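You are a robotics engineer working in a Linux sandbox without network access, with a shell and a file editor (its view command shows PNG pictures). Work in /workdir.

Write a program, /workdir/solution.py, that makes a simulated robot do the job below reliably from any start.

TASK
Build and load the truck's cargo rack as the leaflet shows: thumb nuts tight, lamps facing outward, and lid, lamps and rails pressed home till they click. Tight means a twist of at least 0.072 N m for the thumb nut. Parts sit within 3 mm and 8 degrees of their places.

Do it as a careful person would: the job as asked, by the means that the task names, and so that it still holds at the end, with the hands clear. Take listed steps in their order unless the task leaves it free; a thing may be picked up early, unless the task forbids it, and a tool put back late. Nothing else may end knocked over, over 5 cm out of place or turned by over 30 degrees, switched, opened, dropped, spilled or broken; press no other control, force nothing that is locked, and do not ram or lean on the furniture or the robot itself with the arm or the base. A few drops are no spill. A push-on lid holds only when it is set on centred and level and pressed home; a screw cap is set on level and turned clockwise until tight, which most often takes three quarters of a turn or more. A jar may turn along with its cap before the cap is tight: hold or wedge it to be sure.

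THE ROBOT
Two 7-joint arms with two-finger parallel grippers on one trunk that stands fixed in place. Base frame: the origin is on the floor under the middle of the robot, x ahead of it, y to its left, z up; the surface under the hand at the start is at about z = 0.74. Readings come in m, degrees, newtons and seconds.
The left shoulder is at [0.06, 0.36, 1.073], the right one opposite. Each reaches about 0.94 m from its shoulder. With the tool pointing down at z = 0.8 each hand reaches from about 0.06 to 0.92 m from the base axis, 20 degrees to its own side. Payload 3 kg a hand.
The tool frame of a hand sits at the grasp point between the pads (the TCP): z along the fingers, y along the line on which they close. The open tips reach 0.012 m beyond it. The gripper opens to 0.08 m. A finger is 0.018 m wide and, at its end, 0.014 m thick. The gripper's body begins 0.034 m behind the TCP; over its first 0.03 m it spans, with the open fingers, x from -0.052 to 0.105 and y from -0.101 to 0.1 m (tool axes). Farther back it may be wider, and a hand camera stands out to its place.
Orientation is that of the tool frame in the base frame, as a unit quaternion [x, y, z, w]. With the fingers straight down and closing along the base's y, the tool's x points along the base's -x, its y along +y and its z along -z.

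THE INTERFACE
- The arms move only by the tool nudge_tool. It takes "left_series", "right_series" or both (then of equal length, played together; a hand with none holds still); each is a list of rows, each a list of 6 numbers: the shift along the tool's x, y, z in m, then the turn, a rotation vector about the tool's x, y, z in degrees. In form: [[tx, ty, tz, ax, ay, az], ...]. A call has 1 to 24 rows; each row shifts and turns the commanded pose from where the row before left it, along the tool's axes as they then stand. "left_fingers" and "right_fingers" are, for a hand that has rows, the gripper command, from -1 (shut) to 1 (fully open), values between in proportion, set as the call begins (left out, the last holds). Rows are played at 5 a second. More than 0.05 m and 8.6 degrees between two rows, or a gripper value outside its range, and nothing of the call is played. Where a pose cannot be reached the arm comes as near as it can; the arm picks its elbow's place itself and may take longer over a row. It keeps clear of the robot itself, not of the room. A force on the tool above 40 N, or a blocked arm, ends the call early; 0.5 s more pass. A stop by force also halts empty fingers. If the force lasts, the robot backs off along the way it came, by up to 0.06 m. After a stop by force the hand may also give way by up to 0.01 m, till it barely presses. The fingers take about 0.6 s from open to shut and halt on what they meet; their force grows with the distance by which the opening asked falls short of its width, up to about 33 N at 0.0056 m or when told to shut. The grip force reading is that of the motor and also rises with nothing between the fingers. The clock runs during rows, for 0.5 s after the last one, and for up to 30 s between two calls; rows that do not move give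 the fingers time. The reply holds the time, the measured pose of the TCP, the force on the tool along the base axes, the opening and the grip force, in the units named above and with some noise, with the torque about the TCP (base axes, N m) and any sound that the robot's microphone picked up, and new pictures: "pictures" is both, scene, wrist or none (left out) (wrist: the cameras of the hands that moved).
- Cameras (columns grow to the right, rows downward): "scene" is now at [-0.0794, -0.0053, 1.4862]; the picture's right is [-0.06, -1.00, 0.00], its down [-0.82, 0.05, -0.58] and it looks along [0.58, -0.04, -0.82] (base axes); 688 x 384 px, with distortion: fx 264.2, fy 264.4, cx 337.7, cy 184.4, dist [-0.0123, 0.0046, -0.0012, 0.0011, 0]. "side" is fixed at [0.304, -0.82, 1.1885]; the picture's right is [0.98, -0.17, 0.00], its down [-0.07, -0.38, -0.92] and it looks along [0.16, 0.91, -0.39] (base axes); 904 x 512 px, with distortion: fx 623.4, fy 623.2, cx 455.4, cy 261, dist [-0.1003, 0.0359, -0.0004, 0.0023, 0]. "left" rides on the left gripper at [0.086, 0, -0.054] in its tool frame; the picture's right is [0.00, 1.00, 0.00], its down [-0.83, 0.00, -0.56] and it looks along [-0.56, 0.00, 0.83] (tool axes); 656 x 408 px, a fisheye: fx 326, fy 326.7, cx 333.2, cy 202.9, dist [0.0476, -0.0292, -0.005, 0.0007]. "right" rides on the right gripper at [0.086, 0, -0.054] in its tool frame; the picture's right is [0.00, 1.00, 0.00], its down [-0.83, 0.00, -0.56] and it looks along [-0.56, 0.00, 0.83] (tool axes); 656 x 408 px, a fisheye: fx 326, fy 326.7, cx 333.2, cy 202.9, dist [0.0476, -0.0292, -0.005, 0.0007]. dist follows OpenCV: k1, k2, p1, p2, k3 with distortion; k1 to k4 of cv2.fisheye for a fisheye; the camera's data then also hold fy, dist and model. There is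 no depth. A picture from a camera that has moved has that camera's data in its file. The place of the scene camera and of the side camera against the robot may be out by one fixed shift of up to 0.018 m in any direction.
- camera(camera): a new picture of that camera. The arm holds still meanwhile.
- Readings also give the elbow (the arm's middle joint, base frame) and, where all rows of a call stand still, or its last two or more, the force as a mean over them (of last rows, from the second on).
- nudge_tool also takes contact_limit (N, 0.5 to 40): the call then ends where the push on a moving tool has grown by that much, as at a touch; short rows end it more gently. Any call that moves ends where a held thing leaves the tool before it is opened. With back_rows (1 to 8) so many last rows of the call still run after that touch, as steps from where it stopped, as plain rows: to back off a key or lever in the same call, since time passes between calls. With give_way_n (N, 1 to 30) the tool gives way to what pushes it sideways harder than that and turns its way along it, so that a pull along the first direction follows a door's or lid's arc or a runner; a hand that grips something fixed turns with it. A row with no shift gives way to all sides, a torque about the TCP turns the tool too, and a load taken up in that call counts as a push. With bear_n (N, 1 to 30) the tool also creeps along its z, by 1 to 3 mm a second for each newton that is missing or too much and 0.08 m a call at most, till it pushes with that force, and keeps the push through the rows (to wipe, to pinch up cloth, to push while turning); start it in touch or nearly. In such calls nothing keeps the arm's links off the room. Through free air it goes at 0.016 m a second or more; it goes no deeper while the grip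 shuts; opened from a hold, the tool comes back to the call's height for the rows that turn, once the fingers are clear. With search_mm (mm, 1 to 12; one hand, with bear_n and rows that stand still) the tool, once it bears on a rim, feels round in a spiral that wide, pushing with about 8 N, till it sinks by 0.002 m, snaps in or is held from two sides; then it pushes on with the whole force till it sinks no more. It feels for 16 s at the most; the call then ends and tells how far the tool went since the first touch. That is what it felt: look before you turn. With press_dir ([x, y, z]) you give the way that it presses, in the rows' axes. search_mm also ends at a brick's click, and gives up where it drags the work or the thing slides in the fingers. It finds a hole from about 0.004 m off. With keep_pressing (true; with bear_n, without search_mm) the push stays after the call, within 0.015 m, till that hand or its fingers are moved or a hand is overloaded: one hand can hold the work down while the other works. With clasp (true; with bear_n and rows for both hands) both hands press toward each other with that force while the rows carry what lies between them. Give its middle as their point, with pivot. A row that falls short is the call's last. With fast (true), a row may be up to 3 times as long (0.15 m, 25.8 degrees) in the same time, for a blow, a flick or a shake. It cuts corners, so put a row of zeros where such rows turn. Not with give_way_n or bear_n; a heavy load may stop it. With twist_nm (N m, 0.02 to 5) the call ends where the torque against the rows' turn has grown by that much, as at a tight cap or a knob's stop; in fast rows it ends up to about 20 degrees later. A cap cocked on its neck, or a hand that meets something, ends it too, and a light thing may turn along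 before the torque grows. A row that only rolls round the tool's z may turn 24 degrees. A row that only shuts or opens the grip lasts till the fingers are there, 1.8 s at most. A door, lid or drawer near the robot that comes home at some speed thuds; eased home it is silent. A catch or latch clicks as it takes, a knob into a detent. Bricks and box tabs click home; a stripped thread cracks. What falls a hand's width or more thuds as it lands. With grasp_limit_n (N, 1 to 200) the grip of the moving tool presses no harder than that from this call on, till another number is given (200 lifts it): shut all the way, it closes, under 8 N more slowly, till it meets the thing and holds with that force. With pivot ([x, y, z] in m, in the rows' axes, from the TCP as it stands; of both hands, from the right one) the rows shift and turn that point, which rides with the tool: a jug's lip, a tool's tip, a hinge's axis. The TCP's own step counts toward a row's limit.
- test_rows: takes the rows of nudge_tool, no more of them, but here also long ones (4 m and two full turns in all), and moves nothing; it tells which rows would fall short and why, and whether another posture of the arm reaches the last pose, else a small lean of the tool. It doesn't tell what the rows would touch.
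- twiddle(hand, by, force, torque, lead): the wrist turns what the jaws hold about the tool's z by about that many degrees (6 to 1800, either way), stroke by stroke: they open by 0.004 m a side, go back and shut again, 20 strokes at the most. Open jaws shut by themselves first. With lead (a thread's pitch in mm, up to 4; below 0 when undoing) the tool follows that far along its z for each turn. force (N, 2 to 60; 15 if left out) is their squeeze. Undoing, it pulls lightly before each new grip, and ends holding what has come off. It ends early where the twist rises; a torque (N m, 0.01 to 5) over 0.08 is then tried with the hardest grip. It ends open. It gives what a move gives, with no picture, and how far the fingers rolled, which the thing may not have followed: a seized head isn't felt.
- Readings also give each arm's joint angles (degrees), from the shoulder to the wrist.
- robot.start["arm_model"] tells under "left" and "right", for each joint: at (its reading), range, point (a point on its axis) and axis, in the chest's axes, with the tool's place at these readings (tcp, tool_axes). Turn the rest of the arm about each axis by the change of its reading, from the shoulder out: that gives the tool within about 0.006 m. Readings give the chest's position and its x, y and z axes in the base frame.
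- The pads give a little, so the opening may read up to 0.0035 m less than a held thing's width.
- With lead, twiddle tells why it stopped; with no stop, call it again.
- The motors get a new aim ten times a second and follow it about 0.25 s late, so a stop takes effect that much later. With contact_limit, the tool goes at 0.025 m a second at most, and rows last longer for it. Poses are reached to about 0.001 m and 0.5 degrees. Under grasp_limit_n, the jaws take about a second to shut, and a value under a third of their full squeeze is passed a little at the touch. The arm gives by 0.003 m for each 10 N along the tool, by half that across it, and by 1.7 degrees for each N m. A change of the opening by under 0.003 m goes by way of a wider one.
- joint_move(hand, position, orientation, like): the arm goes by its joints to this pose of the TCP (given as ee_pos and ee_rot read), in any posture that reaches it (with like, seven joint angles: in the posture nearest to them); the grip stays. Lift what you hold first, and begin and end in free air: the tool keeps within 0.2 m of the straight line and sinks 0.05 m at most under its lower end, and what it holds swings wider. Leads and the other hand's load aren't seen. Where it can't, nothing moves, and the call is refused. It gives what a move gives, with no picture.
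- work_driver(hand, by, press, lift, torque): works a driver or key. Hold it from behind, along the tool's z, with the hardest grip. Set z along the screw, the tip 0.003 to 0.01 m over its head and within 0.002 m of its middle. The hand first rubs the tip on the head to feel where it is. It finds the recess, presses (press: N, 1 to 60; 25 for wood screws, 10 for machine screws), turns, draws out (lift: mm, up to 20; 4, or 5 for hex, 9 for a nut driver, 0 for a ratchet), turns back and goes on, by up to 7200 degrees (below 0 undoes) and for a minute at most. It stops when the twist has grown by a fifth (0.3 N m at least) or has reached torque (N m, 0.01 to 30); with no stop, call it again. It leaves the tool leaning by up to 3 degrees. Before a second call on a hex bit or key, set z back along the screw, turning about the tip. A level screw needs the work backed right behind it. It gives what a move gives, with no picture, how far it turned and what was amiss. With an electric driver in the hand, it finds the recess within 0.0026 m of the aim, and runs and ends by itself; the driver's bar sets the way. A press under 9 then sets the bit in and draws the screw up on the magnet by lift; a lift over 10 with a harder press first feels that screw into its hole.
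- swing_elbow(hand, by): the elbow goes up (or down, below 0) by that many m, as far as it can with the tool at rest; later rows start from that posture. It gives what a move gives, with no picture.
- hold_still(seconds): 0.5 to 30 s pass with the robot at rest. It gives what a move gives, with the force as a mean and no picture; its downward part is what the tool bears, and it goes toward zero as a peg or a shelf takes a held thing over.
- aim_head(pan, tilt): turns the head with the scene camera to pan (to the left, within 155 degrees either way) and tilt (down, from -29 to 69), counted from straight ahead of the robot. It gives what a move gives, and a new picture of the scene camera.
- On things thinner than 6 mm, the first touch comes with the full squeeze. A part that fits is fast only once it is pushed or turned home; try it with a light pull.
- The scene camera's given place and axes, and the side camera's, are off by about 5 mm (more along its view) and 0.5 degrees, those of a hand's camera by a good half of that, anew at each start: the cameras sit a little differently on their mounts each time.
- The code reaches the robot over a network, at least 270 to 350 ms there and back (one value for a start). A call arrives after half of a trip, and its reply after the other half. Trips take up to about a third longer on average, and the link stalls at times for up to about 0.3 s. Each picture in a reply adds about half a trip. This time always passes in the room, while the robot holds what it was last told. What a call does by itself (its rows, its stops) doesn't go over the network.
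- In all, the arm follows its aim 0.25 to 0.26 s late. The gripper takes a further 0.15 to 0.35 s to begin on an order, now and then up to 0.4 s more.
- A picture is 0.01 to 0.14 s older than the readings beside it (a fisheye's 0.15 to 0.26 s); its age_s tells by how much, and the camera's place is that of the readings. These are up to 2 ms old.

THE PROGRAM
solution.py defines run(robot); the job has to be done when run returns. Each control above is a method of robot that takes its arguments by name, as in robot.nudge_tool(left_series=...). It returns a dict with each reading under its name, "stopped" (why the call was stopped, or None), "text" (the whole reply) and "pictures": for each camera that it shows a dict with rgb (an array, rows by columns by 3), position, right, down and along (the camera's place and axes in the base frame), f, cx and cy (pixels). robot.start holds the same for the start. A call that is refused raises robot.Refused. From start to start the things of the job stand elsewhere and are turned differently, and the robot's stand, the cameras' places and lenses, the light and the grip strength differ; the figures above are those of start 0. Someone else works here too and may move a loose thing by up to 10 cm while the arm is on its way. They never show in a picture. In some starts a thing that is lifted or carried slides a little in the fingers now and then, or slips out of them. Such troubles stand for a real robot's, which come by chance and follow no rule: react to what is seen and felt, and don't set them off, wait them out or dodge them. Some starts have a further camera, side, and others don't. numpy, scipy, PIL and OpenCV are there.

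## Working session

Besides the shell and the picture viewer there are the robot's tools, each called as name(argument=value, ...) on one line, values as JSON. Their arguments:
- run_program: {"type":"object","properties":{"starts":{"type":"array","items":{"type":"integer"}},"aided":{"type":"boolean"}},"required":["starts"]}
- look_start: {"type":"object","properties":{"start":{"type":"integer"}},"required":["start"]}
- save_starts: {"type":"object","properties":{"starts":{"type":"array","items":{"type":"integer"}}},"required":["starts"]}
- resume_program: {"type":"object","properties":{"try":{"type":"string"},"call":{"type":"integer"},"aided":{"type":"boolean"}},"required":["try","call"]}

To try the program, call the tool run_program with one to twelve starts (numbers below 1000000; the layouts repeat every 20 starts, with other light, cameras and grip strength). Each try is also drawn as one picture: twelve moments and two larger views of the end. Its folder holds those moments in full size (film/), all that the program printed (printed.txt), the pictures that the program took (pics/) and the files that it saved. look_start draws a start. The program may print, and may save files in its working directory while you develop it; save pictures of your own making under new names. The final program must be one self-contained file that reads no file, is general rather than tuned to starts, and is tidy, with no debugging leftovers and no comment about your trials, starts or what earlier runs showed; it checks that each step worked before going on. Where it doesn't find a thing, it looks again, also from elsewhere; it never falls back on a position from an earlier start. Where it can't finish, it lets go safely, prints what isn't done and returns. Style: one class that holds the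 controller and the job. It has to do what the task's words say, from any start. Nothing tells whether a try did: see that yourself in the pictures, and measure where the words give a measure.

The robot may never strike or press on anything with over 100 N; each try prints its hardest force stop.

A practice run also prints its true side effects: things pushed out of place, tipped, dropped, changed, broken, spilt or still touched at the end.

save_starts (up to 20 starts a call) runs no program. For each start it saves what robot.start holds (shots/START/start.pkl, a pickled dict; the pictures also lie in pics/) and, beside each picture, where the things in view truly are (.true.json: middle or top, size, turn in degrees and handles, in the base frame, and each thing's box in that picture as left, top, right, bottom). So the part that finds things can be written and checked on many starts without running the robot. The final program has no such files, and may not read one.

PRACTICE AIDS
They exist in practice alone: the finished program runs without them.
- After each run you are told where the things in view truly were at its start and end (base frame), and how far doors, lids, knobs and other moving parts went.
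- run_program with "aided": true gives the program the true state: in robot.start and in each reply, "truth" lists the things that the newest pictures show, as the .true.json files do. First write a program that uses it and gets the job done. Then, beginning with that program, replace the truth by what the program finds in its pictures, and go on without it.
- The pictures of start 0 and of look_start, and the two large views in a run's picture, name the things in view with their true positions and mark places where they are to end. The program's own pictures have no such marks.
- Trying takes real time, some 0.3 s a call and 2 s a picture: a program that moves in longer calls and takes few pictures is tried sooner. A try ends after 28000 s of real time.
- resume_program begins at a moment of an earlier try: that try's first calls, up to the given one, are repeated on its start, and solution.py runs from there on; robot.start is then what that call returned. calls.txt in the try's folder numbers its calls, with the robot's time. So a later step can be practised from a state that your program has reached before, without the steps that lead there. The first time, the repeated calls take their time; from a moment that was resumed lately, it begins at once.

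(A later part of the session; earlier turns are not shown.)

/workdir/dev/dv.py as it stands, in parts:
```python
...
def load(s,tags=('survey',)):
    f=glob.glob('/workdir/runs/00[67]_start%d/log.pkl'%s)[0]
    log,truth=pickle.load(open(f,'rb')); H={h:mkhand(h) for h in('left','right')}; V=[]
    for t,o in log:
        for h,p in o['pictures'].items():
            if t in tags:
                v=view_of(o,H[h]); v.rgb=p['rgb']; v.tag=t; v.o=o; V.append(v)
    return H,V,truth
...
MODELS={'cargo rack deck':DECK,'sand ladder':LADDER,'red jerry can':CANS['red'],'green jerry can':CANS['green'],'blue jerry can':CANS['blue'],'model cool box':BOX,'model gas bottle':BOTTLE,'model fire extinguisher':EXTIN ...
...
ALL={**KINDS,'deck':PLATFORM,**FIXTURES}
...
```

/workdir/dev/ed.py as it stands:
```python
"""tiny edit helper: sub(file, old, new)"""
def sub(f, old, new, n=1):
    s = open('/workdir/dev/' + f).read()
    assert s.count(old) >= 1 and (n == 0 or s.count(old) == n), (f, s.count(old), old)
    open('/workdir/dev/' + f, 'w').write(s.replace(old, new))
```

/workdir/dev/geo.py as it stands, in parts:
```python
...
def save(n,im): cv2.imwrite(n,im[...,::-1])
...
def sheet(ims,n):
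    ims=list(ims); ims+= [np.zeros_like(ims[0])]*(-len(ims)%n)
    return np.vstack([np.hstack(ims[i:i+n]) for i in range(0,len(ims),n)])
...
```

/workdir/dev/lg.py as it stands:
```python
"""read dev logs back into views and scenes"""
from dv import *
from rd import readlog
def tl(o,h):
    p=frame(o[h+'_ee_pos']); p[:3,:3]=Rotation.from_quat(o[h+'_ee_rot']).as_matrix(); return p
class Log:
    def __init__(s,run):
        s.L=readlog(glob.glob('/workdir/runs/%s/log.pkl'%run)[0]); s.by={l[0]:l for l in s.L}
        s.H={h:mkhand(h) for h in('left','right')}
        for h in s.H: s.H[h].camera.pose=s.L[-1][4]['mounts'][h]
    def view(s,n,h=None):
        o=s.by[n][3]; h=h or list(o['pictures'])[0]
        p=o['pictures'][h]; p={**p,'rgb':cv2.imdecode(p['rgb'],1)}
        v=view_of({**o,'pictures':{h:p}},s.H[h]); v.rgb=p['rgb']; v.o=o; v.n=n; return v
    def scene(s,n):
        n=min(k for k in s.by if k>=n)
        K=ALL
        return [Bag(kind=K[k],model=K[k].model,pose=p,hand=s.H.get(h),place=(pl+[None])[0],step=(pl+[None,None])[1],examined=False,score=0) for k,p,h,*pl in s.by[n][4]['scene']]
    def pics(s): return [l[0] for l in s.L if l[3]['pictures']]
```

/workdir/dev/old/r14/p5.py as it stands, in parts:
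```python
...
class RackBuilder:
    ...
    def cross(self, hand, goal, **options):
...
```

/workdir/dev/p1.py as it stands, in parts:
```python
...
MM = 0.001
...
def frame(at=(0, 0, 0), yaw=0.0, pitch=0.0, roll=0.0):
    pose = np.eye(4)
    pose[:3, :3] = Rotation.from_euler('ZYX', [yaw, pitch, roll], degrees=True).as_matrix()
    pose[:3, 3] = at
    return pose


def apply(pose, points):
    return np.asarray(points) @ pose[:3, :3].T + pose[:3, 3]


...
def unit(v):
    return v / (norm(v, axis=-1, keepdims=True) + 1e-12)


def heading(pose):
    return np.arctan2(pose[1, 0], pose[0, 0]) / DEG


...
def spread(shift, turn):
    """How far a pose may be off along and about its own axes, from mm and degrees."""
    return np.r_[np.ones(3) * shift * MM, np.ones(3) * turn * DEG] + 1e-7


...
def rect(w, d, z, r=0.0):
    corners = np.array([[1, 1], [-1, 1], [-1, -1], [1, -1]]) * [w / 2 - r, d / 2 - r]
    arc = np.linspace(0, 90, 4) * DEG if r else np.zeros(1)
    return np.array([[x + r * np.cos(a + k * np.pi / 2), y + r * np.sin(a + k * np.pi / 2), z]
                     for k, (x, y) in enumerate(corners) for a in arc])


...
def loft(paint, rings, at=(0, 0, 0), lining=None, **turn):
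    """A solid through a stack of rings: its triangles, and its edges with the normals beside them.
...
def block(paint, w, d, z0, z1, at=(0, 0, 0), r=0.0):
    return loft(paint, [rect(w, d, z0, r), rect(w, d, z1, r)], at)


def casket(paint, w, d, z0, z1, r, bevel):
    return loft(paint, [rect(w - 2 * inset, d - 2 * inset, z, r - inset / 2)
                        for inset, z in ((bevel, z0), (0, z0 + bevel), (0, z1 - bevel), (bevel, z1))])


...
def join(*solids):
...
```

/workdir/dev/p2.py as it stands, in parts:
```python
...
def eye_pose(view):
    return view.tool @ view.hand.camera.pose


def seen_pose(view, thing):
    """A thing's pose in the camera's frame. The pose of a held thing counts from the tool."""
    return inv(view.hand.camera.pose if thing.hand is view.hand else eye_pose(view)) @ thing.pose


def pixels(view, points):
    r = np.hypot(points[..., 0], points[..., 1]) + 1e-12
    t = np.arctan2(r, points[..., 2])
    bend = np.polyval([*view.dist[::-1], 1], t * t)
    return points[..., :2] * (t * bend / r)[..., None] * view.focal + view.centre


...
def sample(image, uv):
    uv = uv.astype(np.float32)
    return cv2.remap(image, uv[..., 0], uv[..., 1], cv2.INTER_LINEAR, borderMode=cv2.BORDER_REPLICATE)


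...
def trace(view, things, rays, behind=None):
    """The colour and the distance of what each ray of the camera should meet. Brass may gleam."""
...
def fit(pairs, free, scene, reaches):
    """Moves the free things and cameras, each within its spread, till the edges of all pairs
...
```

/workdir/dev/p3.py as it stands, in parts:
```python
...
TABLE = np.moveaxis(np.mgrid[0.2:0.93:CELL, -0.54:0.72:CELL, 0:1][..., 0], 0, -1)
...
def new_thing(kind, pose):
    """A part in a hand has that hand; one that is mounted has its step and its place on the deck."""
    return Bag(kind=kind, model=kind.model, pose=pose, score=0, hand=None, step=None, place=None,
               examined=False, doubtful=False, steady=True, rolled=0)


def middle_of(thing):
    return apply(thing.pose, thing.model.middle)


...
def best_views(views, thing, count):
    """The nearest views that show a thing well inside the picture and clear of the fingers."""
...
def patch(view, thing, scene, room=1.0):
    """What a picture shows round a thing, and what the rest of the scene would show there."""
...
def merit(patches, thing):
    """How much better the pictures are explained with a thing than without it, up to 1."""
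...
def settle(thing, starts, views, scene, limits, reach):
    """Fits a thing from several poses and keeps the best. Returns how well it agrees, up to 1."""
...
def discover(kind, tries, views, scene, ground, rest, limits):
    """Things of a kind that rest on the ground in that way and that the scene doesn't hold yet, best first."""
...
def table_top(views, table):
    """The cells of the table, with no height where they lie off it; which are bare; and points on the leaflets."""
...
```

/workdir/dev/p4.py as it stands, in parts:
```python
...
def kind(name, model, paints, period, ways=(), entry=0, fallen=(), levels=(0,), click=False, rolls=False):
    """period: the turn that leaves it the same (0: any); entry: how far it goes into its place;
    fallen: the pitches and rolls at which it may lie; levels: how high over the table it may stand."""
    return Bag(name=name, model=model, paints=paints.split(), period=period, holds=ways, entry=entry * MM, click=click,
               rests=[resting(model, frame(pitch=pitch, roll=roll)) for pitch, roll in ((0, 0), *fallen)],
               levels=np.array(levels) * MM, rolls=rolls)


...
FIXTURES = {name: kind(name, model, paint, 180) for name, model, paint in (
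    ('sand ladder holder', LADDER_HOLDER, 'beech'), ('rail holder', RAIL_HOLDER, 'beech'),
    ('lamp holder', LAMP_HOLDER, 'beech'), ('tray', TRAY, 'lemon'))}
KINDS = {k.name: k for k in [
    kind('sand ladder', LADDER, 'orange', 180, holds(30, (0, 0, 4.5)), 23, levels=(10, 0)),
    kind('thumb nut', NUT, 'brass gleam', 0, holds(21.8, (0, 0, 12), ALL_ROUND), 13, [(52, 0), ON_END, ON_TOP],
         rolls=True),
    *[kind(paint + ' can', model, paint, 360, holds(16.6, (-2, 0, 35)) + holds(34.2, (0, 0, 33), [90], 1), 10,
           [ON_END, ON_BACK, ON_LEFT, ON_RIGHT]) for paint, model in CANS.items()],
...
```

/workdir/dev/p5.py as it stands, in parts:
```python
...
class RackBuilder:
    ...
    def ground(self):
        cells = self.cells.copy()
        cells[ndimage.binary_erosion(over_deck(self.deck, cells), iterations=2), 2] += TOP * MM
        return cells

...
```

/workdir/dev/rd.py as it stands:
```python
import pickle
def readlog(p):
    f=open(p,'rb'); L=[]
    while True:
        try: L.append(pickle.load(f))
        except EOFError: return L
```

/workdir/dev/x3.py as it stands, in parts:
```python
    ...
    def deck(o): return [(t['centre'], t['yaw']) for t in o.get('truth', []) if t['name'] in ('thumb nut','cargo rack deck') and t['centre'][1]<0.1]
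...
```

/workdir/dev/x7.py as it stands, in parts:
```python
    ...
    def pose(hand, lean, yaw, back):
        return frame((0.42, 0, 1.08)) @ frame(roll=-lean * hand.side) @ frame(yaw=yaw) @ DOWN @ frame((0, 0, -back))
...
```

View /tmp/a.png

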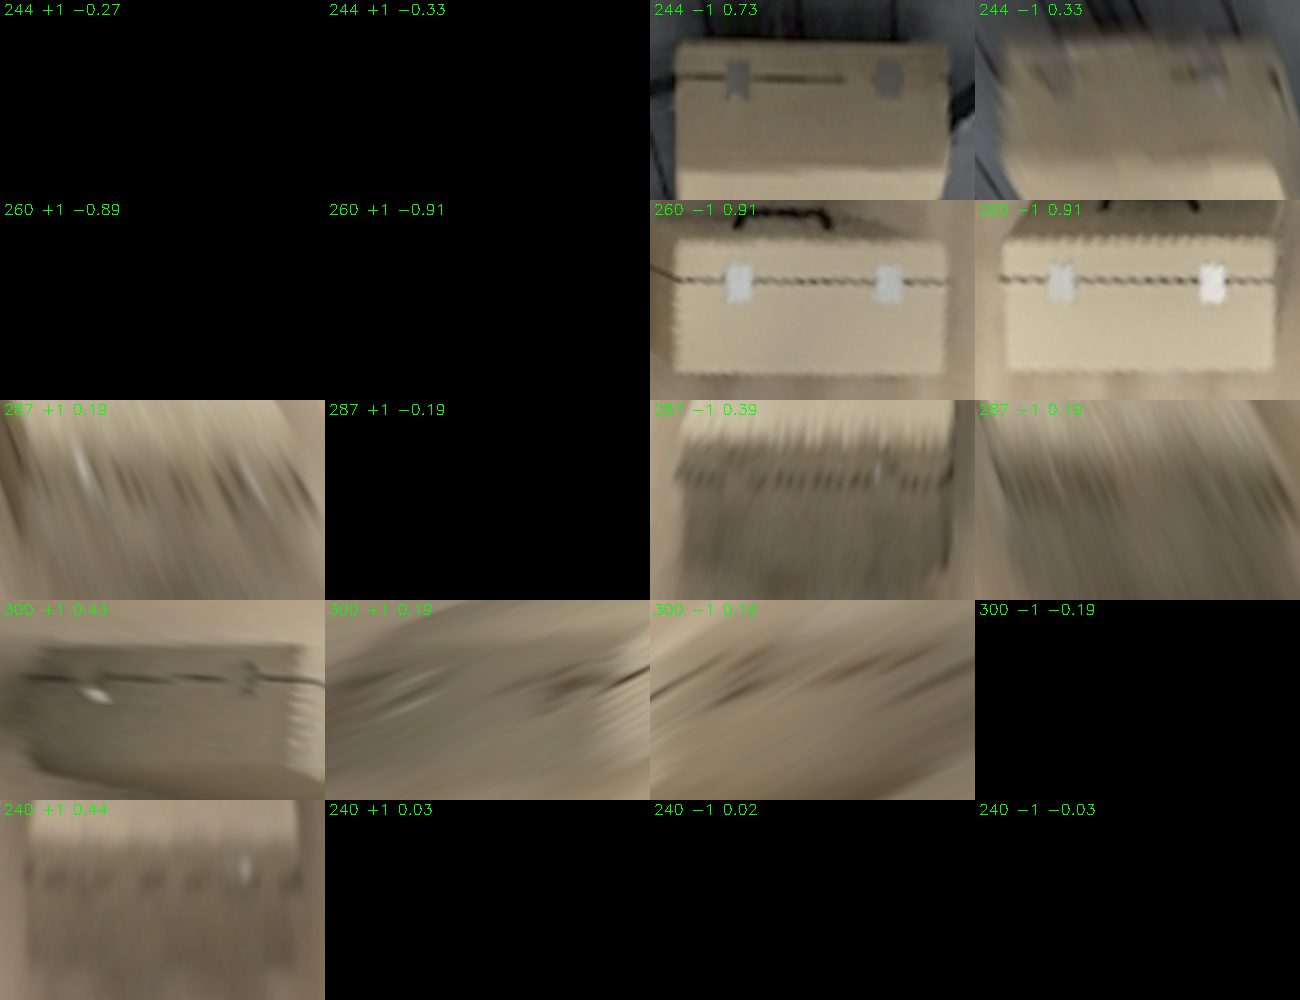

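```bash
cd /workdir/dev; export OMP_NUM_THREADS=1 OPENBLAS_NUM_THREADS=1; cat > tset.py <<'E'
"""collect examine events into /tmp/ex_*.pkl"""
from lg import *
import re
def extras(L):
    V=[L.view(n,h) for n in range(1,7) for h in('left','right')]; sc=L.scene(8); table=sc[0].pose[2,3]; cells=table_top(V,table)[0]; out=[]
    names=[t.kind.name for t in sc]
    if 'rail holder' not in names:
        for nm in('sand ladder','rail'):
            a,b=[t.pose for t in sc if t.kind.name==nm]; out.append((nm+' holder',frame(np.r_[(a+b)[:2,3]/2,table],heading(a))))
    for nm in ('lamp holder','tray'):
        if nm not in names:
            K=FIXTURES[nm]; out+=[(nm,t.pose) for t in discover(K,3,V,sc,TABLE+[0,0,table],K.rests[0],spread((5,5,0),(0,0,15)))[:1] if t.score>0.3]
    return out,cells.astype(np.float32)
for run in [r for a in sys.argv[1:] for r in sorted(glob.glob('/workdir/runs/'+a))]:
    name=run.split('/')[-1]; lines=open(run+'/trace.txt').read().split('\n'); seen=[]; n=0
    if not any('## examine' in l for l in lines): continue
    L=Log(name); H,cells=extras(L)
    for l in lines:
        if l[:1].isdigit(): n=int(l.split()[0])
        if '## PART' in l: seen=[s for s in seen if 0]if 0 else seen
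        if '## examine' in l:
            kind_=l.split('examine ')[1].split(' [')[0]; pt=np.array([float(x) for x in l.split('[')[1].split(']')[0].split()])
            ns=[m for m in L.pics() if m<=n][-3:]
            if n-ns[0]>6: continue
            V=[L.view(m) for m in ns]; tr=[t for m in ns for t in L.by[m][3].get('truth',[])]
            tr=[t for t in tr if MODELS.get(t['name']) is KINDS[kind_].model and norm(np.array(t['centre'][:2])-pt[:2])<0.08]
            tr=min(tr,key=lambda t:norm(np.array(t['centre'][:2])-pt[:2])) if tr else None
            key=(kind_,tr and (tuple(tr['centre']),tr['tilt']),pt)
            if any(k==kind_ and t==key[1] and norm(p[:2]-pt[:2])<0.02 for k,t,p in seen) and not name.startswith('021'): continue
            seen.append(key)
            for v in V: del v.o
            sc=[(k,p,pl,st) for k,p,h,pl,st in L.by[n][4]['scene']]
            pickle.dump(dict(kind=kind_,point=pt,views=V,scene=sc,holders=H,cells=cells,truth=tr,line=l),open('/tmp/ex/%s_%03d.pkl'%(name,n),'wb'))
            print(name,n,kind_,tr and (tr['centre'],tr['foot_top_z'],tr['tilt']),l.split(']',1)[1][:45],flush=True)
E
cat > exl.py <<'E'
from fk import *
def case(name):
    c=pickle.load(open(name if name[0]=='/' else '/tmp/ex/%s.pkl'%name,'rb'))
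    job=RackBuilder.__new__(RackBuilder); job.scene=[]; job.done=set()
    for k,p,pl,st in c['scene']:
        t=new_thing(ALL[k],p); t.place=pl; t.step=st; job.scene.append(t)
    job.scene+=[new_thing(FIXTURES[k],p) for k,p in c['holders']]
    job.deck=job.scene[0]; job.table=job.deck.pose[2,3]; job.cells=c['cells'].astype(float); job.look_round=lambda p:c['views']
    return job,KINDS[c['kind']],c
E
rm -f /tmp/ex_*.pkl; mkdir -p /tmp/ex; df -h /tmp | tail -1; (python3 tset.py '020_*' '019_*' > /tmp/t1.txt 2>&1 &) ; python3 tset.py '021_*' '017_*' '016_*' > /tmp/t2.txt 2>&1; sleep 20; wc -l /tmp/t1.txt /tmp/t2.txt; tail -3 /tmp/t1.txt /tmp/t2.txt; grep chest /tmp/t1.txt /tmp/t2.txt | cut -c1-170
```

```text
/dev/vda        252G  7.9G   74G  10% /
   84 /tmp/t1.txt
  120 /tmp/t2.txt
  204 total
/tmp/t1.txt:020_start67 347 tool chest ([0.688, -0.011, 0.751], [0.74, 0.762], 90)  [0.514 687 -11.2 750 -0.01 -0.00 -1] [0.472 
/tmp/t1.txt:020_start67 363 tool chest ([0.67, 0.289, 0.751], [0.74, 0.762], 90)  [0.533 669 289 750 0.02 -0.01 -1] [0.516 669
/tmp/t1.txt:020_start67 376 tool chest ([0.669, 0.294, 0.762], [0.74, 0.784], 90)  [0.395 671 294 763 -0.03 -1 0.00] [0.393 671
/tmp/t1.txt:020_start67 389 tool chest ([0.668, 0.293, 0.762], [0.74, 0.784], 90)  [0.411 667 291 763 0.00 1 -0.00] [0.393 667 
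/tmp/t1.txt:020_start67 412 tool chest ([0.524, -0.18, 0.751], [0.74, 0.762], 0)  [0.485 524 -180 750 -0.00 -0.00 -1] [0.48 52
/tmp/t1.txt:020_start67 426 tool chest ([0.523, -0.181, 0.762], [0.74, 0.784], 90)  [0.391 522 -183 762 0.00 1 -0.02] [0.315 522
/tmp/t1.txt:020_start67 449 tool chest ([0.667, 0.287, 0.751], [0.74, 0.762], 0)  [0.532 667 287 754 -0.01 -0.00 1] [0.527 666
/tmp/t1.txt:020_start78 204 tool chest ([0.779, -0.331, 0.751], [0.74, 0.762], 0)  [0.559 779 -332 749 -0.03 0.01 -1] [0.534 77
/tmp/t1.txt:020_start78 219 tool chest ([0.408, 0.128, 0.762], [0.74, 0.784], 90)  [0.398 407 129 762 0.01 -0.999 -0.04] [0.343
/tmp/t1.txt:020_start78 233 tool chest ([0.436, 0.28, 0.762], [0.74, 0.784], 90)  [0.325 434 281 762 -0.00 -0.999 -0.05] [0.32
/tmp/t1.txt:020_start78 247 tool chest ([0.435, 0.28, 0.762], [0.74, 0.784], 90)  [0.32 434 281 762 -0.00 0.999 -0.05] [0.318 
/tmp/t1.txt:020_start78 289 tool chest ([0.408, 0.127, 0.751], [0.74, 0.762], 0)  [0.549 408 127 753 0.01 -0.01 1] [0.546 409 
/tmp/t1.txt:019_start75 228 tool chest ([0.69, -0.329, 0.751], [0.74, 0.762], 0)  [0.528 690 -329 754 0.01 -0.00 1] [0.521 690
/tmp/t2.txt:021_start81 240 tool chest None  [0.479 280 -193 754 -0.01 -0.00 1] [0.475 28
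/tmp/t2.txt:021_start82 244 tool chest None  [0.535 600 -15 768 -0.32 0.09 -0.943] [0.442
/tmp/t2.txt:021_start82 260 tool chest None  [0.468 480 -164 751 -1 -0.01 -0.03] [0.394 4
/tmp/t2.txt:021_start82 287 tool chest None  [0.476 478 -165 749 -0.00 0.00 -1] [0.47 478
/tmp/t2.txt:021_start82 300 tool chest None  [0.281 474 -161 762 0.00 1 -0.00] [0.279 474
/tmp/t2.txt:021_start82 343 tool chest None  [0.176 471 -160 767 -0.07 0.888 -0.454]
/tmp/t2.txt:021_start82 347 tool chest None  [0 565 66.4 770 -0.227 -0.01 -0.974]
/tmp/t2.txt:021_start82 360 tool chest None  [0.268 474 -161 762 -0.00 1 -0.02] [0.181 47
/tmp/t2.txt:021_start82 364 tool chest None  [0.28 562 71.7 771 -0.239 0.229 -0.944]
/tmp/t2.txt:021_start82 383 tool chest None  [0.333 474 -161 762 0.00 1 -0.01] [0.329 474
/tmp/t2.txt:021_start82 386 tool chest None  [0.00 564 65.7 779 -0.139 -0.02 0.99]
/tmp/t2.txt:021_start82 406 tool chest None  [0.339 474 -161 762 0.00 1 -0.01] [0.238 470
/tmp/t2.txt:021_start82 409 tool chest None  [0.49 564 65.5 771 0.383 -0.23 -0.895]
/tmp/t2.txt:017_start21 253 tool chest ([0.427, -0.099, 0.769], [0.754, 0.785], 52)  [0.577 427 -100 768 -0.623 0.01 -0.782] [0.3
/tmp/t2.txt:017_start21 289 tool chest ([0.538, 0.274, 0.751], [0.74, 0.762], 0)  [0.55 538 274 753 -0.03 -0.00 1] [0.544 538 
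/tmp/t2.txt:016_start54 256 tool chest ([0.309, -0.094, 0.751], [0.74, 0.762], 0)  [0.5 308 -93.8 754 -0.00 -0.00 1] [0.476 308tail: option used in invalid context -- 3
```

```bash
cd /workdir/dev; export OMP_NUM_THREADS=1 OPENBLAS_NUM_THREADS=1; cat > c4.py <<'E'
from exl import *
def render(v,t,scene,half=0.034,size=230):
    C=eye_pose(v); o=apply(seen_pose(v,t),t.model.middle); a=unit(o); r=unit(np.cross(a,C[2,:3])); d=np.cross(a,r)
    s=(np.arange(size)-size/2+.5)*2*half/size; rays=unit(o+s[None,:,None]*r+s[:,None,None]*d)
    real=sample(v.image,pixels(v,rays)); col=trace(v,[t,*scene],rays.reshape(-1,3))[0].reshape(real.shape)
    return [np.clip(x*[150,130,105],0,255).astype(np.uint8) for x in (real,col)]
if __name__=='__main__':
  ims=[]
  for n,ri in [('020_start78_204',0),('020_start67_347',1),('020_start78_233',2),('021_start82_300',2)]:
    job,sort,c=case(n); V=c['views']
    p=discover(sort,3,V,job.scene,job.ground(),sort.rests[ri],spread(5,(8,8,12)))[0]
    sh=fit([(v,p) for v in V],[(p,spread(1,1))],job.scene,(2,)); print(n,p.score,sh,p.pose[2])
    for v in V: ims+=render(v,p,job.scene)
  save('/tmp/a.png',sheet(ims,6))
E
python3 c4.py
```

```text
020_start78_204 0.5339484894331662 0.685333907873027 [-0.01 -0.01  1.    0.74]
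020_start67_347 0.4725621060784365 0.6346992688281007 [-1.   -0.    0.    0.75]
020_start78_233 0.32473754688441037 0.495472016141311 [ 0.    1.   -0.06  0.76]
021_start82_300 0.2807189414747314 0.4284260554335317 [ 0.    1.   -0.    0.76]
```

View /tmp/a.png

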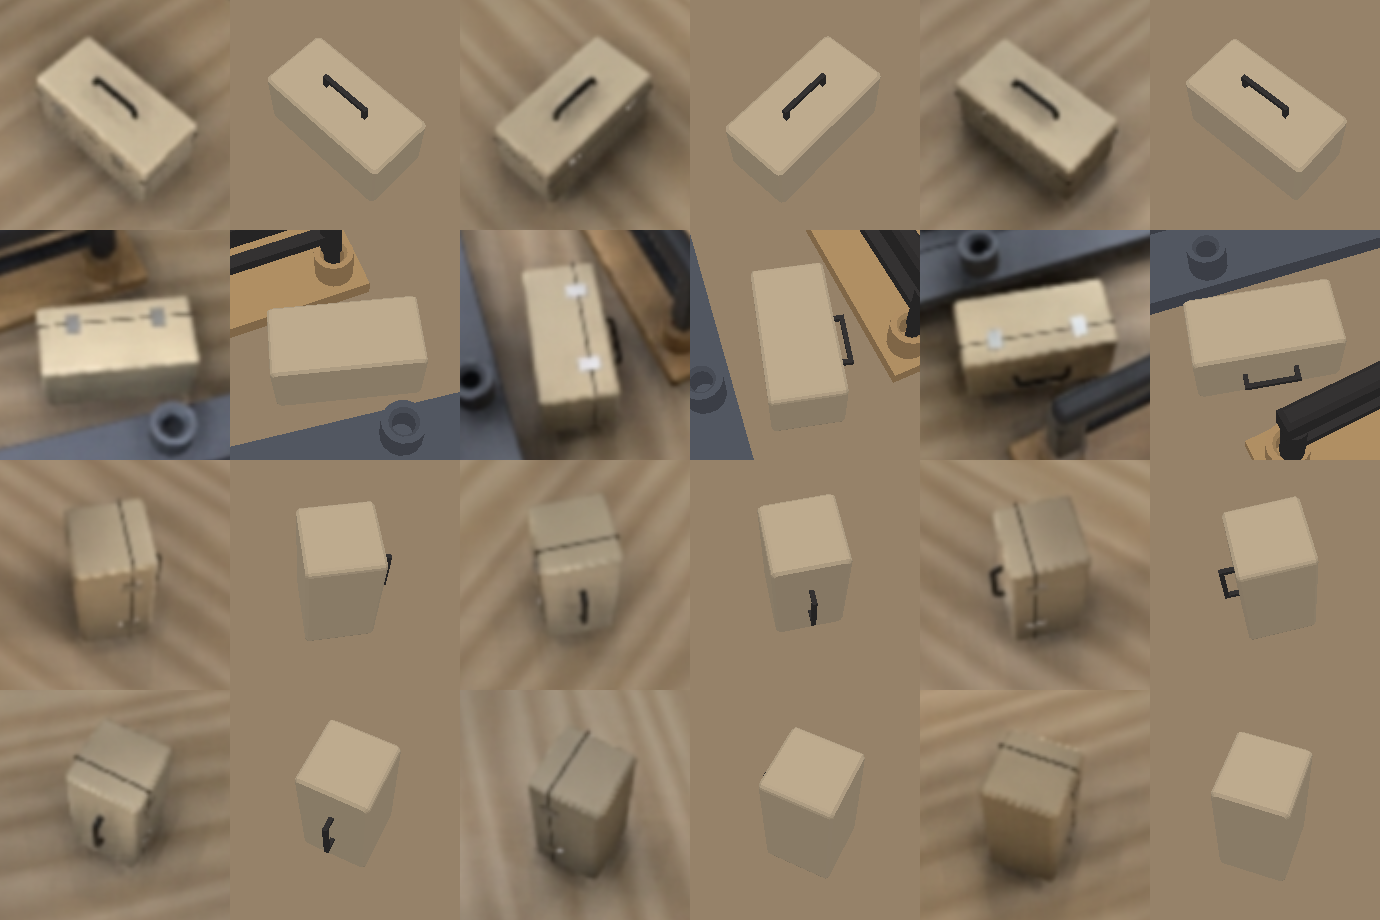

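```bash
cd /workdir/dev; export OMP_NUM_THREADS=1 OPENBLAS_NUM_THREADS=1; cat > c5.py <<'E'
from c4 import *
CASES=[('020_start78_204',0),('020_start67_347',1),('020_start78_233',2),('021_start82_300',2),('020_start67_363',1),('020_start67_376',2),('020_start67_412',0),('021_start82_260',1),('021_start82_287',0),('021_start81_240',0),('020_start78_219',2),('019_start75_228',0),('020_start67_426',2),('021_start82_343',2),('021_start82_383',2)]
def chest(top=26.2,th=1.4,ln=16.4,ch=0,seam=0,latch=0,body=(21.8,43.6,21.7),wd=1.4):
    s=[casket('tan',body[0],body[1],0,body[2],1.6,0.8)]
    h=ln/2-th/2
    s+=[block('black',wd,ln-2*ch,top-th,top)]+[loft('black',[rect(wd,th,21.7)+[0,y*h,0],rect(wd,th,top-th/2)+[0,y*(h-ch),0]]) for y in(-1,1)]
    if seam: s+=[block('black',body[0]+.1,body[1]+.1,15-seam/2,15+seam/2,r=1.6)]
    if latch: s+=[block('steel',body[0]+1,4,11.6,17.8,(0,y,0)) for y in(-12,12)]
    return join(*s)
if __name__=='__main__':
  if not os.path.exists('/tmp/chest.pkl'):
    out=[]; ims=[]
    for n,ri in CASES:
        job,sort,c=case(n); V=c['views']
        p=discover(sort,3,V,job.scene,job.ground(),sort.rests[ri],spread(5,(8,8,12)))
        if not p:
            p=new_thing(sort,out[3][1]); p.score=settle(p,[p.pose],V,job.scene,spread(3,3),5)
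        else: p=p[0]
        out.append((n,p.pose)); print(n,p.score)
        for v in V: ims+=render(v,p,job.scene,size=130)
    pickle.dump(out,open('/tmp/chest.pkl','wb')); save('/tmp/a.png',sheet(ims,12))
E
rm -f /tmp/chest.pkl; python3 c5.py
```

```text
020_start78_204 0.5339484894331662
020_start67_347 0.4725621060784365
020_start78_233 0.32473754688441037
021_start82_300 0.2807189414747314
020_start67_363 0.5138859525097272
020_start67_376 0.3932688109290857
020_start67_412 0.46879832983983377
021_start82_260 0.47068464371967866
021_start82_287 0.47003526680515695
021_start81_240 0.47460706861300866
020_start78_219 0.34374146092347346
019_start75_228 0.527319674676217
020_start67_426 0.3122159448086223
021_start82_343 0.2495802204602576
021_start82_383 0.3325868274333157
```

View /tmp/a.png

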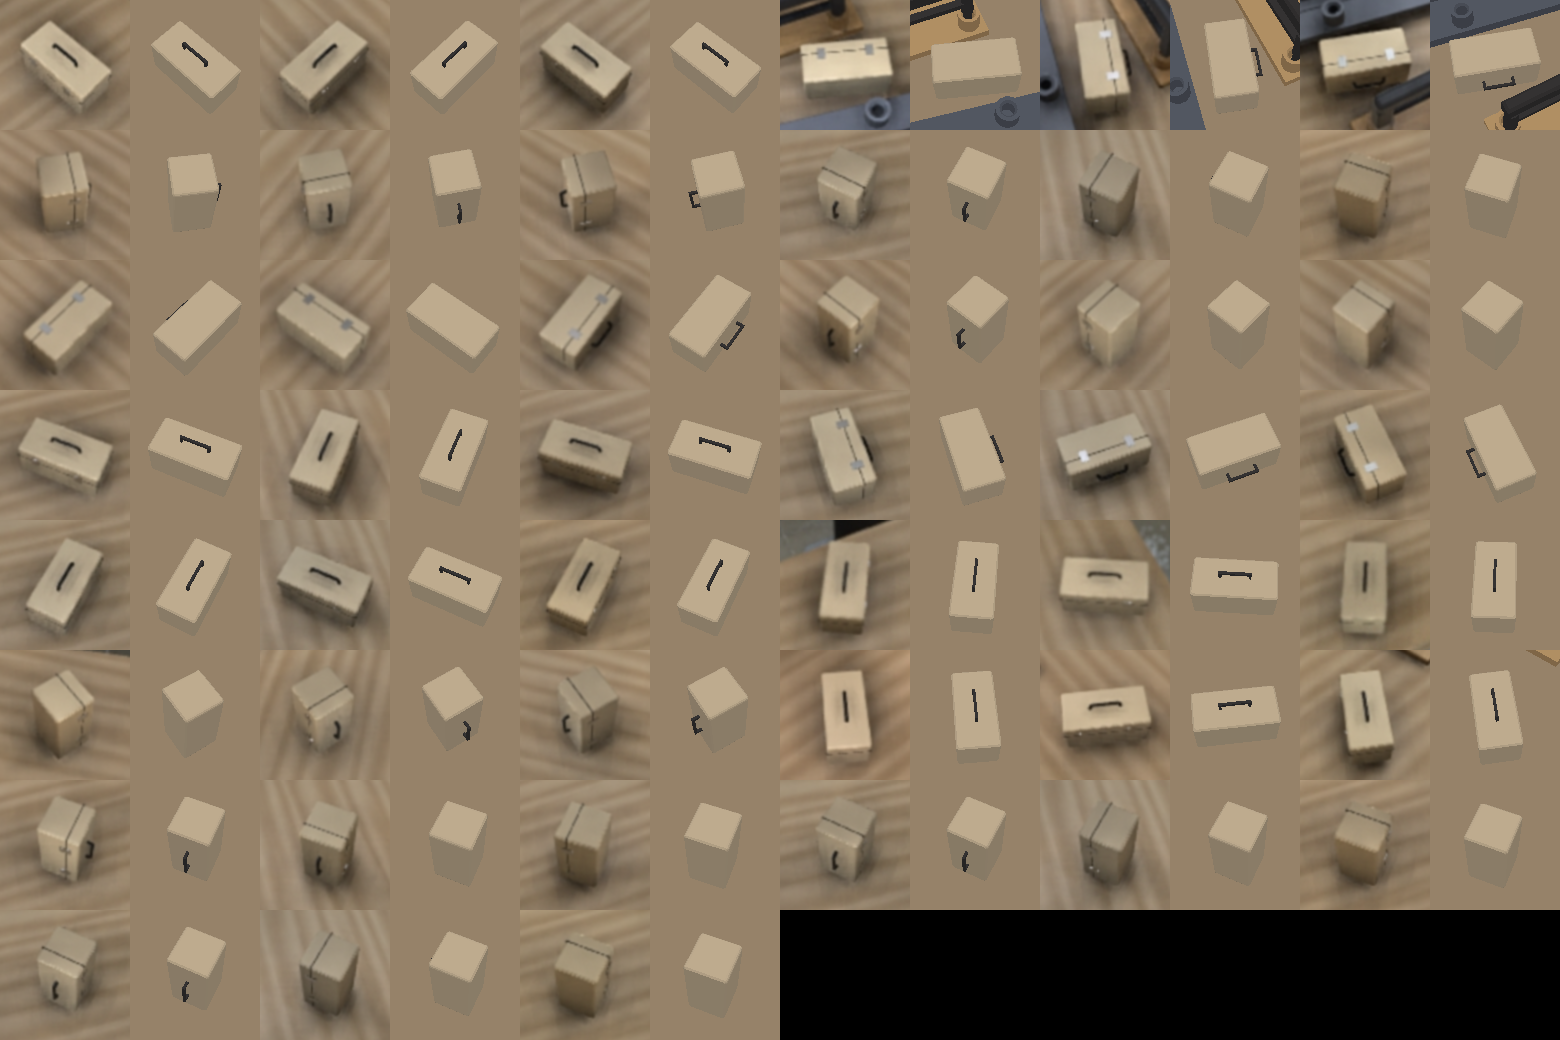

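```bash
cd /workdir/dev; export OMP_NUM_THREADS=1 OPENBLAS_NUM_THREADS=1; cat > c6.py <<'E'
from c5 import *
P=pickle.load(open('/tmp/chest.pkl','rb')); C=frame((0,0,0.01085))
J=[]
for n,p in P:
    job,sort,c=case(n)
    if n.endswith('426'):
        e=eye_pose(c['views'][0]); o=[p@C@frame(pitch=a)@inv(C) for a in(90,-90)]
        p=max(o,key=lambda q:q[:3,2]@e[:3,0])
    J.append((n,p,job,c['views']))
def ev(**kw):
    M=chest(**kw); out=[]
    for n,p,job,V in J:
        t=new_thing(KINDS['tool chest'],p); t.model=M; sc=[x for x in job.scene if norm(middle_of(x)-middle_of(t))<0.2]
        pt=[patch(v,t,sc) for v in V]; r=[]
        for a in (0,90,180,270):
            t.pose=p@C@frame(pitch=a)@inv(C)
            sh=fit([(v,t) for v in V],[(t,spread(2,3))],sc,(3,2,2)); r.append((sh,merit(pt,t)))
        out.append(r)
    o=np.array(out); s=o.mean(2); m=s[:,0]-s[:,1:].max(1)
    print(kw,'true %.3f min %.3f margin mean %.3f min %.3f'%(s[:,0].mean(),s[:,0].min(),m.mean(),m.min()),'share %.3f merit %.3f'%tuple((o[:,0]-o[:,1:].max(1)).mean(0)),np.round(m*100).astype(int),flush=True)
if __name__=='__main__':
  for a in sys.argv[1:]: eval('ev(%s)'%a)
E
(python3 c6.py "" "top=25.4" "top=24.8" "top=25.4,ch=1" "top=25.4,ch=1,ln=17.4" "top=25.4,ch=1,th=1.8,wd=1.8" > /tmp/t1.txt &); python3 c6.py "top=25.4,ch=1,seam=0.5" "top=25.4,ch=1,seam=0.3" "top=25.4,ch=1,seam=0.8" "top=25.4,ch=1,seam=0.5,latch=1" "top=25.4,ch=1,latch=1" "top=25.4,ch=1,th=1.1,wd=1.1"; sleep 3; cat /tmp/t1.txt
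```

```text
{'top': 25.4, 'ch': 1, 'seam': 0.5} true 0.412 min 0.217 margin mean 0.035 min -0.151 share 0.054 merit 0.014 [  0  -7  14  11  -5  10   3  -3   3   1  13   3 -15  12  13]
{'top': 25.4, 'ch': 1, 'seam': 0.3} true 0.428 min 0.261 margin mean 0.025 min -0.102 share 0.037 merit 0.011 [  0  -2   9   5   0   6   3   2   3   1   7   3 -10   6   7]
{'top': 25.4, 'ch': 1, 'seam': 0.8} true 0.412 min 0.204 margin mean 0.040 min -0.182 share 0.062 merit 0.018 [  0  -8  17  13  -6  11   3  -1   3   1  14   3 -18  13  15]
{'top': 25.4, 'ch': 1, 'seam': 0.5, 'latch': 1} true 0.395 min 0.208 margin mean 0.047 min -0.142 share 0.073 merit 0.020 [  3  -4  14  11   2   9   4   2   5   1  13   3 -14  11  11]
{'top': 25.4, 'ch': 1, 'latch': 1} true 0.401 min 0.244 margin mean 0.029 min -0.097 share 0.042 merit 0.014 [  3   0   7   5   5   4   2   1   3   2   8   3 -10   6   5]
{'top': 25.4, 'ch': 1, 'th': 1.1, 'wd': 1.1} true 0.424 min 0.250 margin mean 0.016 min -0.091 share 0.025 merit 0.004 [-1 -2  7  5  0  5  1  0  1  0  6  1 -9  5  7]
{} true 0.414 min 0.245 margin mean 0.013 min -0.072 share 0.018 merit 0.005 [-2 -4  9  6 -2  3 -1 -3  0  1  6  1 -7  5  8]
{'top': 25.4} true 0.425 min 0.266 margin mean 0.020 min -0.092 share 0.031 merit 0.006 [ 0 -3  9  4  0  5  0  0  2  1  6  2 -9  6  7]
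{'top': 24.8} true 0.421 min 0.260 margin mean 0.015 min -0.064 share 0.021 merit 0.006 [ 0 -2  6  5 -1  5  0 -3  2  1  4  2 -6  5  6]
{'top': 25.4, 'ch': 1} true 0.428 min 0.258 margin mean 0.021 min -0.098 share 0.033 merit 0.006 [  0  -2   9   4   0   5   1   1   2   1   7   2 -10   5   7]
{'top': 25.4, 'ch': 1, 'ln': 17.4} true 0.430 min 0.272 margin mean 0.023 min -0.098 share 0.037 merit 0.006 [  0  -2  10   5   0   4   1   1   3   2   6   2 -10   7   7]
{'top': 25.4, 'ch': 1, 'th': 1.8, 'wd': 1.8} true 0.423 min 0.262 margin mean 0.018 min -0.080 share 0.025 merit 0.007 [-1 -3  9  5 -1  4  0  0  2  2  5  2 -8  5  7]
```

```bash
cd /workdir/dev; export OMP_NUM_THREADS=1 OPENBLAS_NUM_THREADS=1; python3 - <<'E'
from ed import sub
sub('c6.py',"p=max(o,key=lambda q:q[:3,2]@e[:3,0])","p=min(o,key=lambda q:q[:3,2]@e[:3,0])")
sub('c6.py',"r.append((sh,merit(pt,t)))","r.append((sh,merit(pt,t)) if t.pose[2,2]>-0.8 else (0,0))")
E
(python3 c6.py "" "top=25.4,ch=1,ln=17.4" "top=25.4,ch=1,ln=18.4" "top=25.4,ch=1.5,ln=18" "top=25.4,ch=1,ln=17.4,body=(22.2,44,21.7)"  > /tmp/t1.txt &); python3 c6.py "top=25.4,ch=1,ln=17.4,seam=0.5" "top=25.4,ch=1,ln=17.4,seam=0.3"  "top=25.4,ch=1,ln=17.4,seam=0.5,latch=1" "top=25.4,ch=1,ln=17.4,seam=0.3,latch=1" "top=25.4,ch=1,ln=17.4,latch=1" ; sleep 3; cat /tmp/t1.txt
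```

```text
{'top': 25.4, 'ch': 1, 'ln': 17.4, 'seam': 0.5} true 0.424 min 0.278 margin mean 0.122 min 0.032 share 0.211 merit 0.023 [14  3 15 11  5 10 15  7 16 17 13 19 13 12 13]
{'top': 25.4, 'ch': 1, 'ln': 17.4, 'seam': 0.3} true 0.436 min 0.275 margin mean 0.069 min 0.043 share 0.115 merit 0.017 [4 5 9 5 7 6 7 6 7 7 7 9 9 7 8]
{'top': 25.4, 'ch': 1, 'ln': 17.4, 'seam': 0.5, 'latch': 1} true 0.405 min 0.250 margin mean 0.126 min 0.060 share 0.209 merit 0.036 [13  6 14 11 10  9 13 11 16 18 13 19 13 10 12]
{'top': 25.4, 'ch': 1, 'ln': 17.4, 'seam': 0.3, 'latch': 1} true 0.406 min 0.244 margin mean 0.085 min 0.049 share 0.134 merit 0.030 [ 7  7  9  5 12  5  9 10  9 11  9 12 10  6  7]
{'top': 25.4, 'ch': 1, 'ln': 17.4, 'latch': 1} true 0.409 min 0.244 margin mean 0.081 min 0.044 share 0.135 merit 0.023 [ 7  7  8  5 12  4  8  8  9 11  9 11 10  6  6]
{} true 0.418 min 0.245 margin mean 0.055 min 0.014 share 0.097 merit 0.007 [1 3 9 6 6 3 4 2 6 7 6 8 7 5 8]
{'top': 25.4, 'ch': 1, 'ln': 17.4} true 0.436 min 0.272 margin mean 0.066 min 0.042 share 0.118 merit 0.008 [ 4  5 10  5  7  4  7  5  7  7  6  8  9  7  7]
{'top': 25.4, 'ch': 1, 'ln': 18.4} true 0.429 min 0.269 margin mean 0.061 min 0.028 share 0.108 merit 0.007 [3 5 9 4 7 4 6 4 7 6 7 8 8 7 6]
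{'top': 25.4, 'ch': 1.5, 'ln': 18} true 0.435 min 0.269 margin mean 0.066 min 0.042 share 0.118 merit 0.007 [4 5 9 5 6 5 7 5 7 7 7 9 8 7 7]
{'top': 25.4, 'ch': 1, 'ln': 17.4, 'body': (22.2, 44, 21.7)} true 0.429 min 0.264 margin mean 0.063 min 0.030 share 0.116 merit 0.005 [ 3  6  9  5  6  3  8  5  6  7  7  5 10  6  8]
```

```bash
cd /workdir/dev; export OMP_NUM_THREADS=1 OPENBLAS_NUM_THREADS=1; cat > c7.py <<'E'
from c5 import *
VAR=[{},dict(top=25.4,ch=1,ln=17.4),dict(top=25.4,ch=1,ln=17.4,seam=0.5),dict(top=25.4,ch=1,ln=17.4,seam=0.5,latch=1)]
M=[chest(**k) for k in VAR]
for run in [r for a in sys.argv[1:] for r in sorted(glob.glob('/workdir/runs/'+a))]:
    name=run.split('/')[-1]; L=Log(name); lines=open(run+'/trace.txt').read().split('\n')
    n0=[int([x for x in lines[:i] if x[:1].isdigit()][-1].split()[0]) for i,l in enumerate(lines) if 'PART tool chest' in l][-1]
    ns=[n for n in L.pics() if n>n0][:4]; out=[]
    V=[L.view(n,h) for n in range(1,7) for h in('left','right')]
    for k,n in enumerate([8]+ns):
        sc=L.scene(n+1 if k!=3 else n); t=[x for x in sc if x.kind.name=='tool chest'][0]; p=t.pose
        views=best_views(V,t,4) if k==0 else [L.view(n)]; r=[]
        for m in M:
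            t.model=m; s=settle(t,[p],views,sc,spread((2,2,0.3),(0.3,0.3,3)),5); r.append((s,norm((t.pose-p)[:3,3])/MM))
        out.append(' '.join('%.2f'%s for s,_ in r)+'('+' '.join('%.1f'%d for _,d in r)+')')
    print(name,' | '.join(out),flush=True)
E
(python3 c7.py '019_*' '021_start81' '021_start83'  > /tmp/t1.txt &); python3 c7.py '021_start8[4-9]' '021_start90'; sleep 8; cat /tmp/t1.txt
```

```text
021_start84 0.59 0.60 0.60 0.58(0.5 0.6 0.8 0.8) | 0.64 0.64 0.64 0.64(0.4 0.4 0.4 0.3) | 0.60 0.61 0.59 0.59(1.0 1.0 1.0 0.9) | 0.34 0.34 0.34 0.34(0.9 0.9 0.7 0.8) | 0.64 0.65 0.65 0.65(0.7 0.7 0.7 0.7)
021_start85 0.57 0.58 0.58 0.55(0.2 0.3 0.3 0.3) | 0.55 0.56 0.56 0.55(0.1 0.1 0.1 0.1) | 0.44 0.45 0.44 0.44(0.5 0.5 0.5 0.6) | 0.28 0.28 0.27 0.27(1.7 1.5 0.7 0.7) | 0.59 0.60 0.59 0.60(0.4 0.4 0.4 0.4)
021_start86 0.62 0.63 0.62 0.60(0.4 0.5 0.7 0.7) | 0.60 0.60 0.60 0.60(0.1 0.1 0.1 0.1) | 0.52 0.53 0.52 0.51(0.5 0.5 0.5 0.5) | 0.35 0.35 0.35 0.35(1.3 1.2 0.5 0.5) | 0.57 0.58 0.58 0.58(1.0 1.0 1.0 1.0)
021_start87 0.58 0.58 0.57 0.55(0.5 0.6 0.6 0.6) | 0.51 0.53 0.53 0.50(0.1 0.2 0.2 0.1) | 0.35 0.38 0.38 0.35(0.6 0.6 0.7 0.8) | 0.36 0.37 0.36 0.37(1.2 1.5 1.3 1.2) | 0.55 0.57 0.57 0.54(0.7 0.6 0.7 0.7)
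021_start88 0.45 0.45 0.45 0.42(0.0 0.1 0.1 0.1) | 0.43 0.43 0.43 0.42(0.2 0.2 0.2 0.1) | 0.26 0.27 0.27 0.26(0.5 0.5 0.6 0.5) | 0.36 0.36 0.36 0.36(0.5 0.6 0.5 0.5) | 0.63 0.64 0.63 0.64(0.7 0.7 0.7 0.6)
021_start89 0.59 0.59 0.57 0.55(0.4 0.4 0.5 0.5) | 0.58 0.59 0.58 0.58(0.3 0.2 0.3 0.2) | 0.48 0.49 0.49 0.48(0.5 0.5 0.5 0.4) | 0.34 0.34 0.34 0.34(0.5 0.5 0.7 0.7) | 0.63 0.63 0.62 0.63(0.6 0.6 0.6 0.5)
021_start90 0.46 0.46 0.46 0.45(0.7 0.7 0.7 0.7) | 0.60 0.60 0.59 0.60(0.7 0.7 0.7 0.7) | 0.59 0.60 0.59 0.59(0.8 0.8 0.8 0.7) | 0.37 0.37 0.36 0.36(1.0 1.1 0.8 0.8) | 0.62 0.63 0.62 0.63(0.8 0.8 0.8 0.8)
019_start63 0.62 0.61 0.62 0.61(0.4 0.4 0.3 0.4) | 0.61 0.64 0.64 0.60(0.3 0.3 0.3 0.3) | 0.55 0.56 0.55 0.53(1.0 1.1 1.1 1.1) | 0.31 0.36 0.35 0.35(1.2 1.6 1.4 1.4) | 0.34 0.37 0.36 0.36(0.1 0.4 0.3 0.3)
019_start66 0.61 0.62 0.61 0.59(0.4 0.5 0.6 0.7) | 0.59 0.60 0.60 0.59(0.1 0.1 0.2 0.1) | 0.47 0.48 0.47 0.47(0.3 0.4 0.4 0.3) | 0.33 0.33 0.34 0.34(0.4 0.4 0.8 0.8) | 0.62 0.62 0.62 0.62(0.8 0.8 0.8 0.8)
019_start68 0.60 0.60 0.60 0.58(0.5 0.5 0.5 0.6) | 0.60 0.60 0.60 0.59(0.4 0.4 0.4 0.2) | 0.54 0.54 0.53 0.53(0.9 0.9 0.9 0.8) | 0.33 0.34 0.33 0.33(0.7 0.7 0.6 0.6) | 0.60 0.60 0.60 0.61(0.7 0.6 0.6 0.6)
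019_start70 0.49 0.49 0.49 0.47(0.5 0.5 0.5 0.5) | 0.60 0.61 0.60 0.61(0.7 0.6 0.7 0.6) | 0.55 0.55 0.55 0.55(1.1 1.1 1.1 1.0) | 0.34 0.35 0.34 0.34(1.2 1.2 1.3 1.3) | 0.62 0.62 0.62 0.62(0.6 0.6 0.6 0.6)
019_start75 0.50 0.50 0.50 0.48(0.1 0.1 0.0 0.1) | 0.56 0.57 0.56 0.56(0.4 0.4 0.4 0.3) | 0.52 0.53 0.52 0.52(0.5 0.5 0.5 0.5) | 0.17 0.15 0.18 0.18(1.9 2.6 1.6 1.6) | 0.34 0.34 0.34 0.34(0.0 0.1 0.6 0.6)
019_start76 0.43 0.42 0.42 0.40(0.1 0.2 0.2 0.2) | 0.63 0.63 0.62 0.61(0.3 0.3 0.3 0.2) | 0.53 0.54 0.53 0.53(0.3 0.3 0.4 0.2) | 0.31 0.29 0.32 0.32(0.8 0.8 1.0 1.0) | 0.60 0.61 0.61 0.62(0.9 0.9 0.9 0.9)
021_start81 0.56 0.56 0.56 0.55(0.3 0.4 0.4 0.5) | 0.43 0.44 0.43 0.43(0.8 0.7 0.7 0.6) | 0.37 0.38 0.38 0.38(0.9 0.9 0.9 0.8) | 0.38 0.39 0.38 0.38(1.1 1.1 0.8 0.8) | 0.62 0.63 0.63 0.63(1.0 1.0 1.0 1.0)
021_start83 0.46 0.46 0.46 0.45(0.6 0.7 0.6 0.6) | 0.43 0.44 0.43 0.41(0.4 0.5 0.5 0.5) | 0.31 0.31 0.31 0.28(1.3 1.5 1.5 1.4) | 0.33 0.37 0.36 0.36(0.9 1.2 1.0 1.0) | 0.51 0.54 0.54 0.52(0.4 0.4 0.5 0.5)
```

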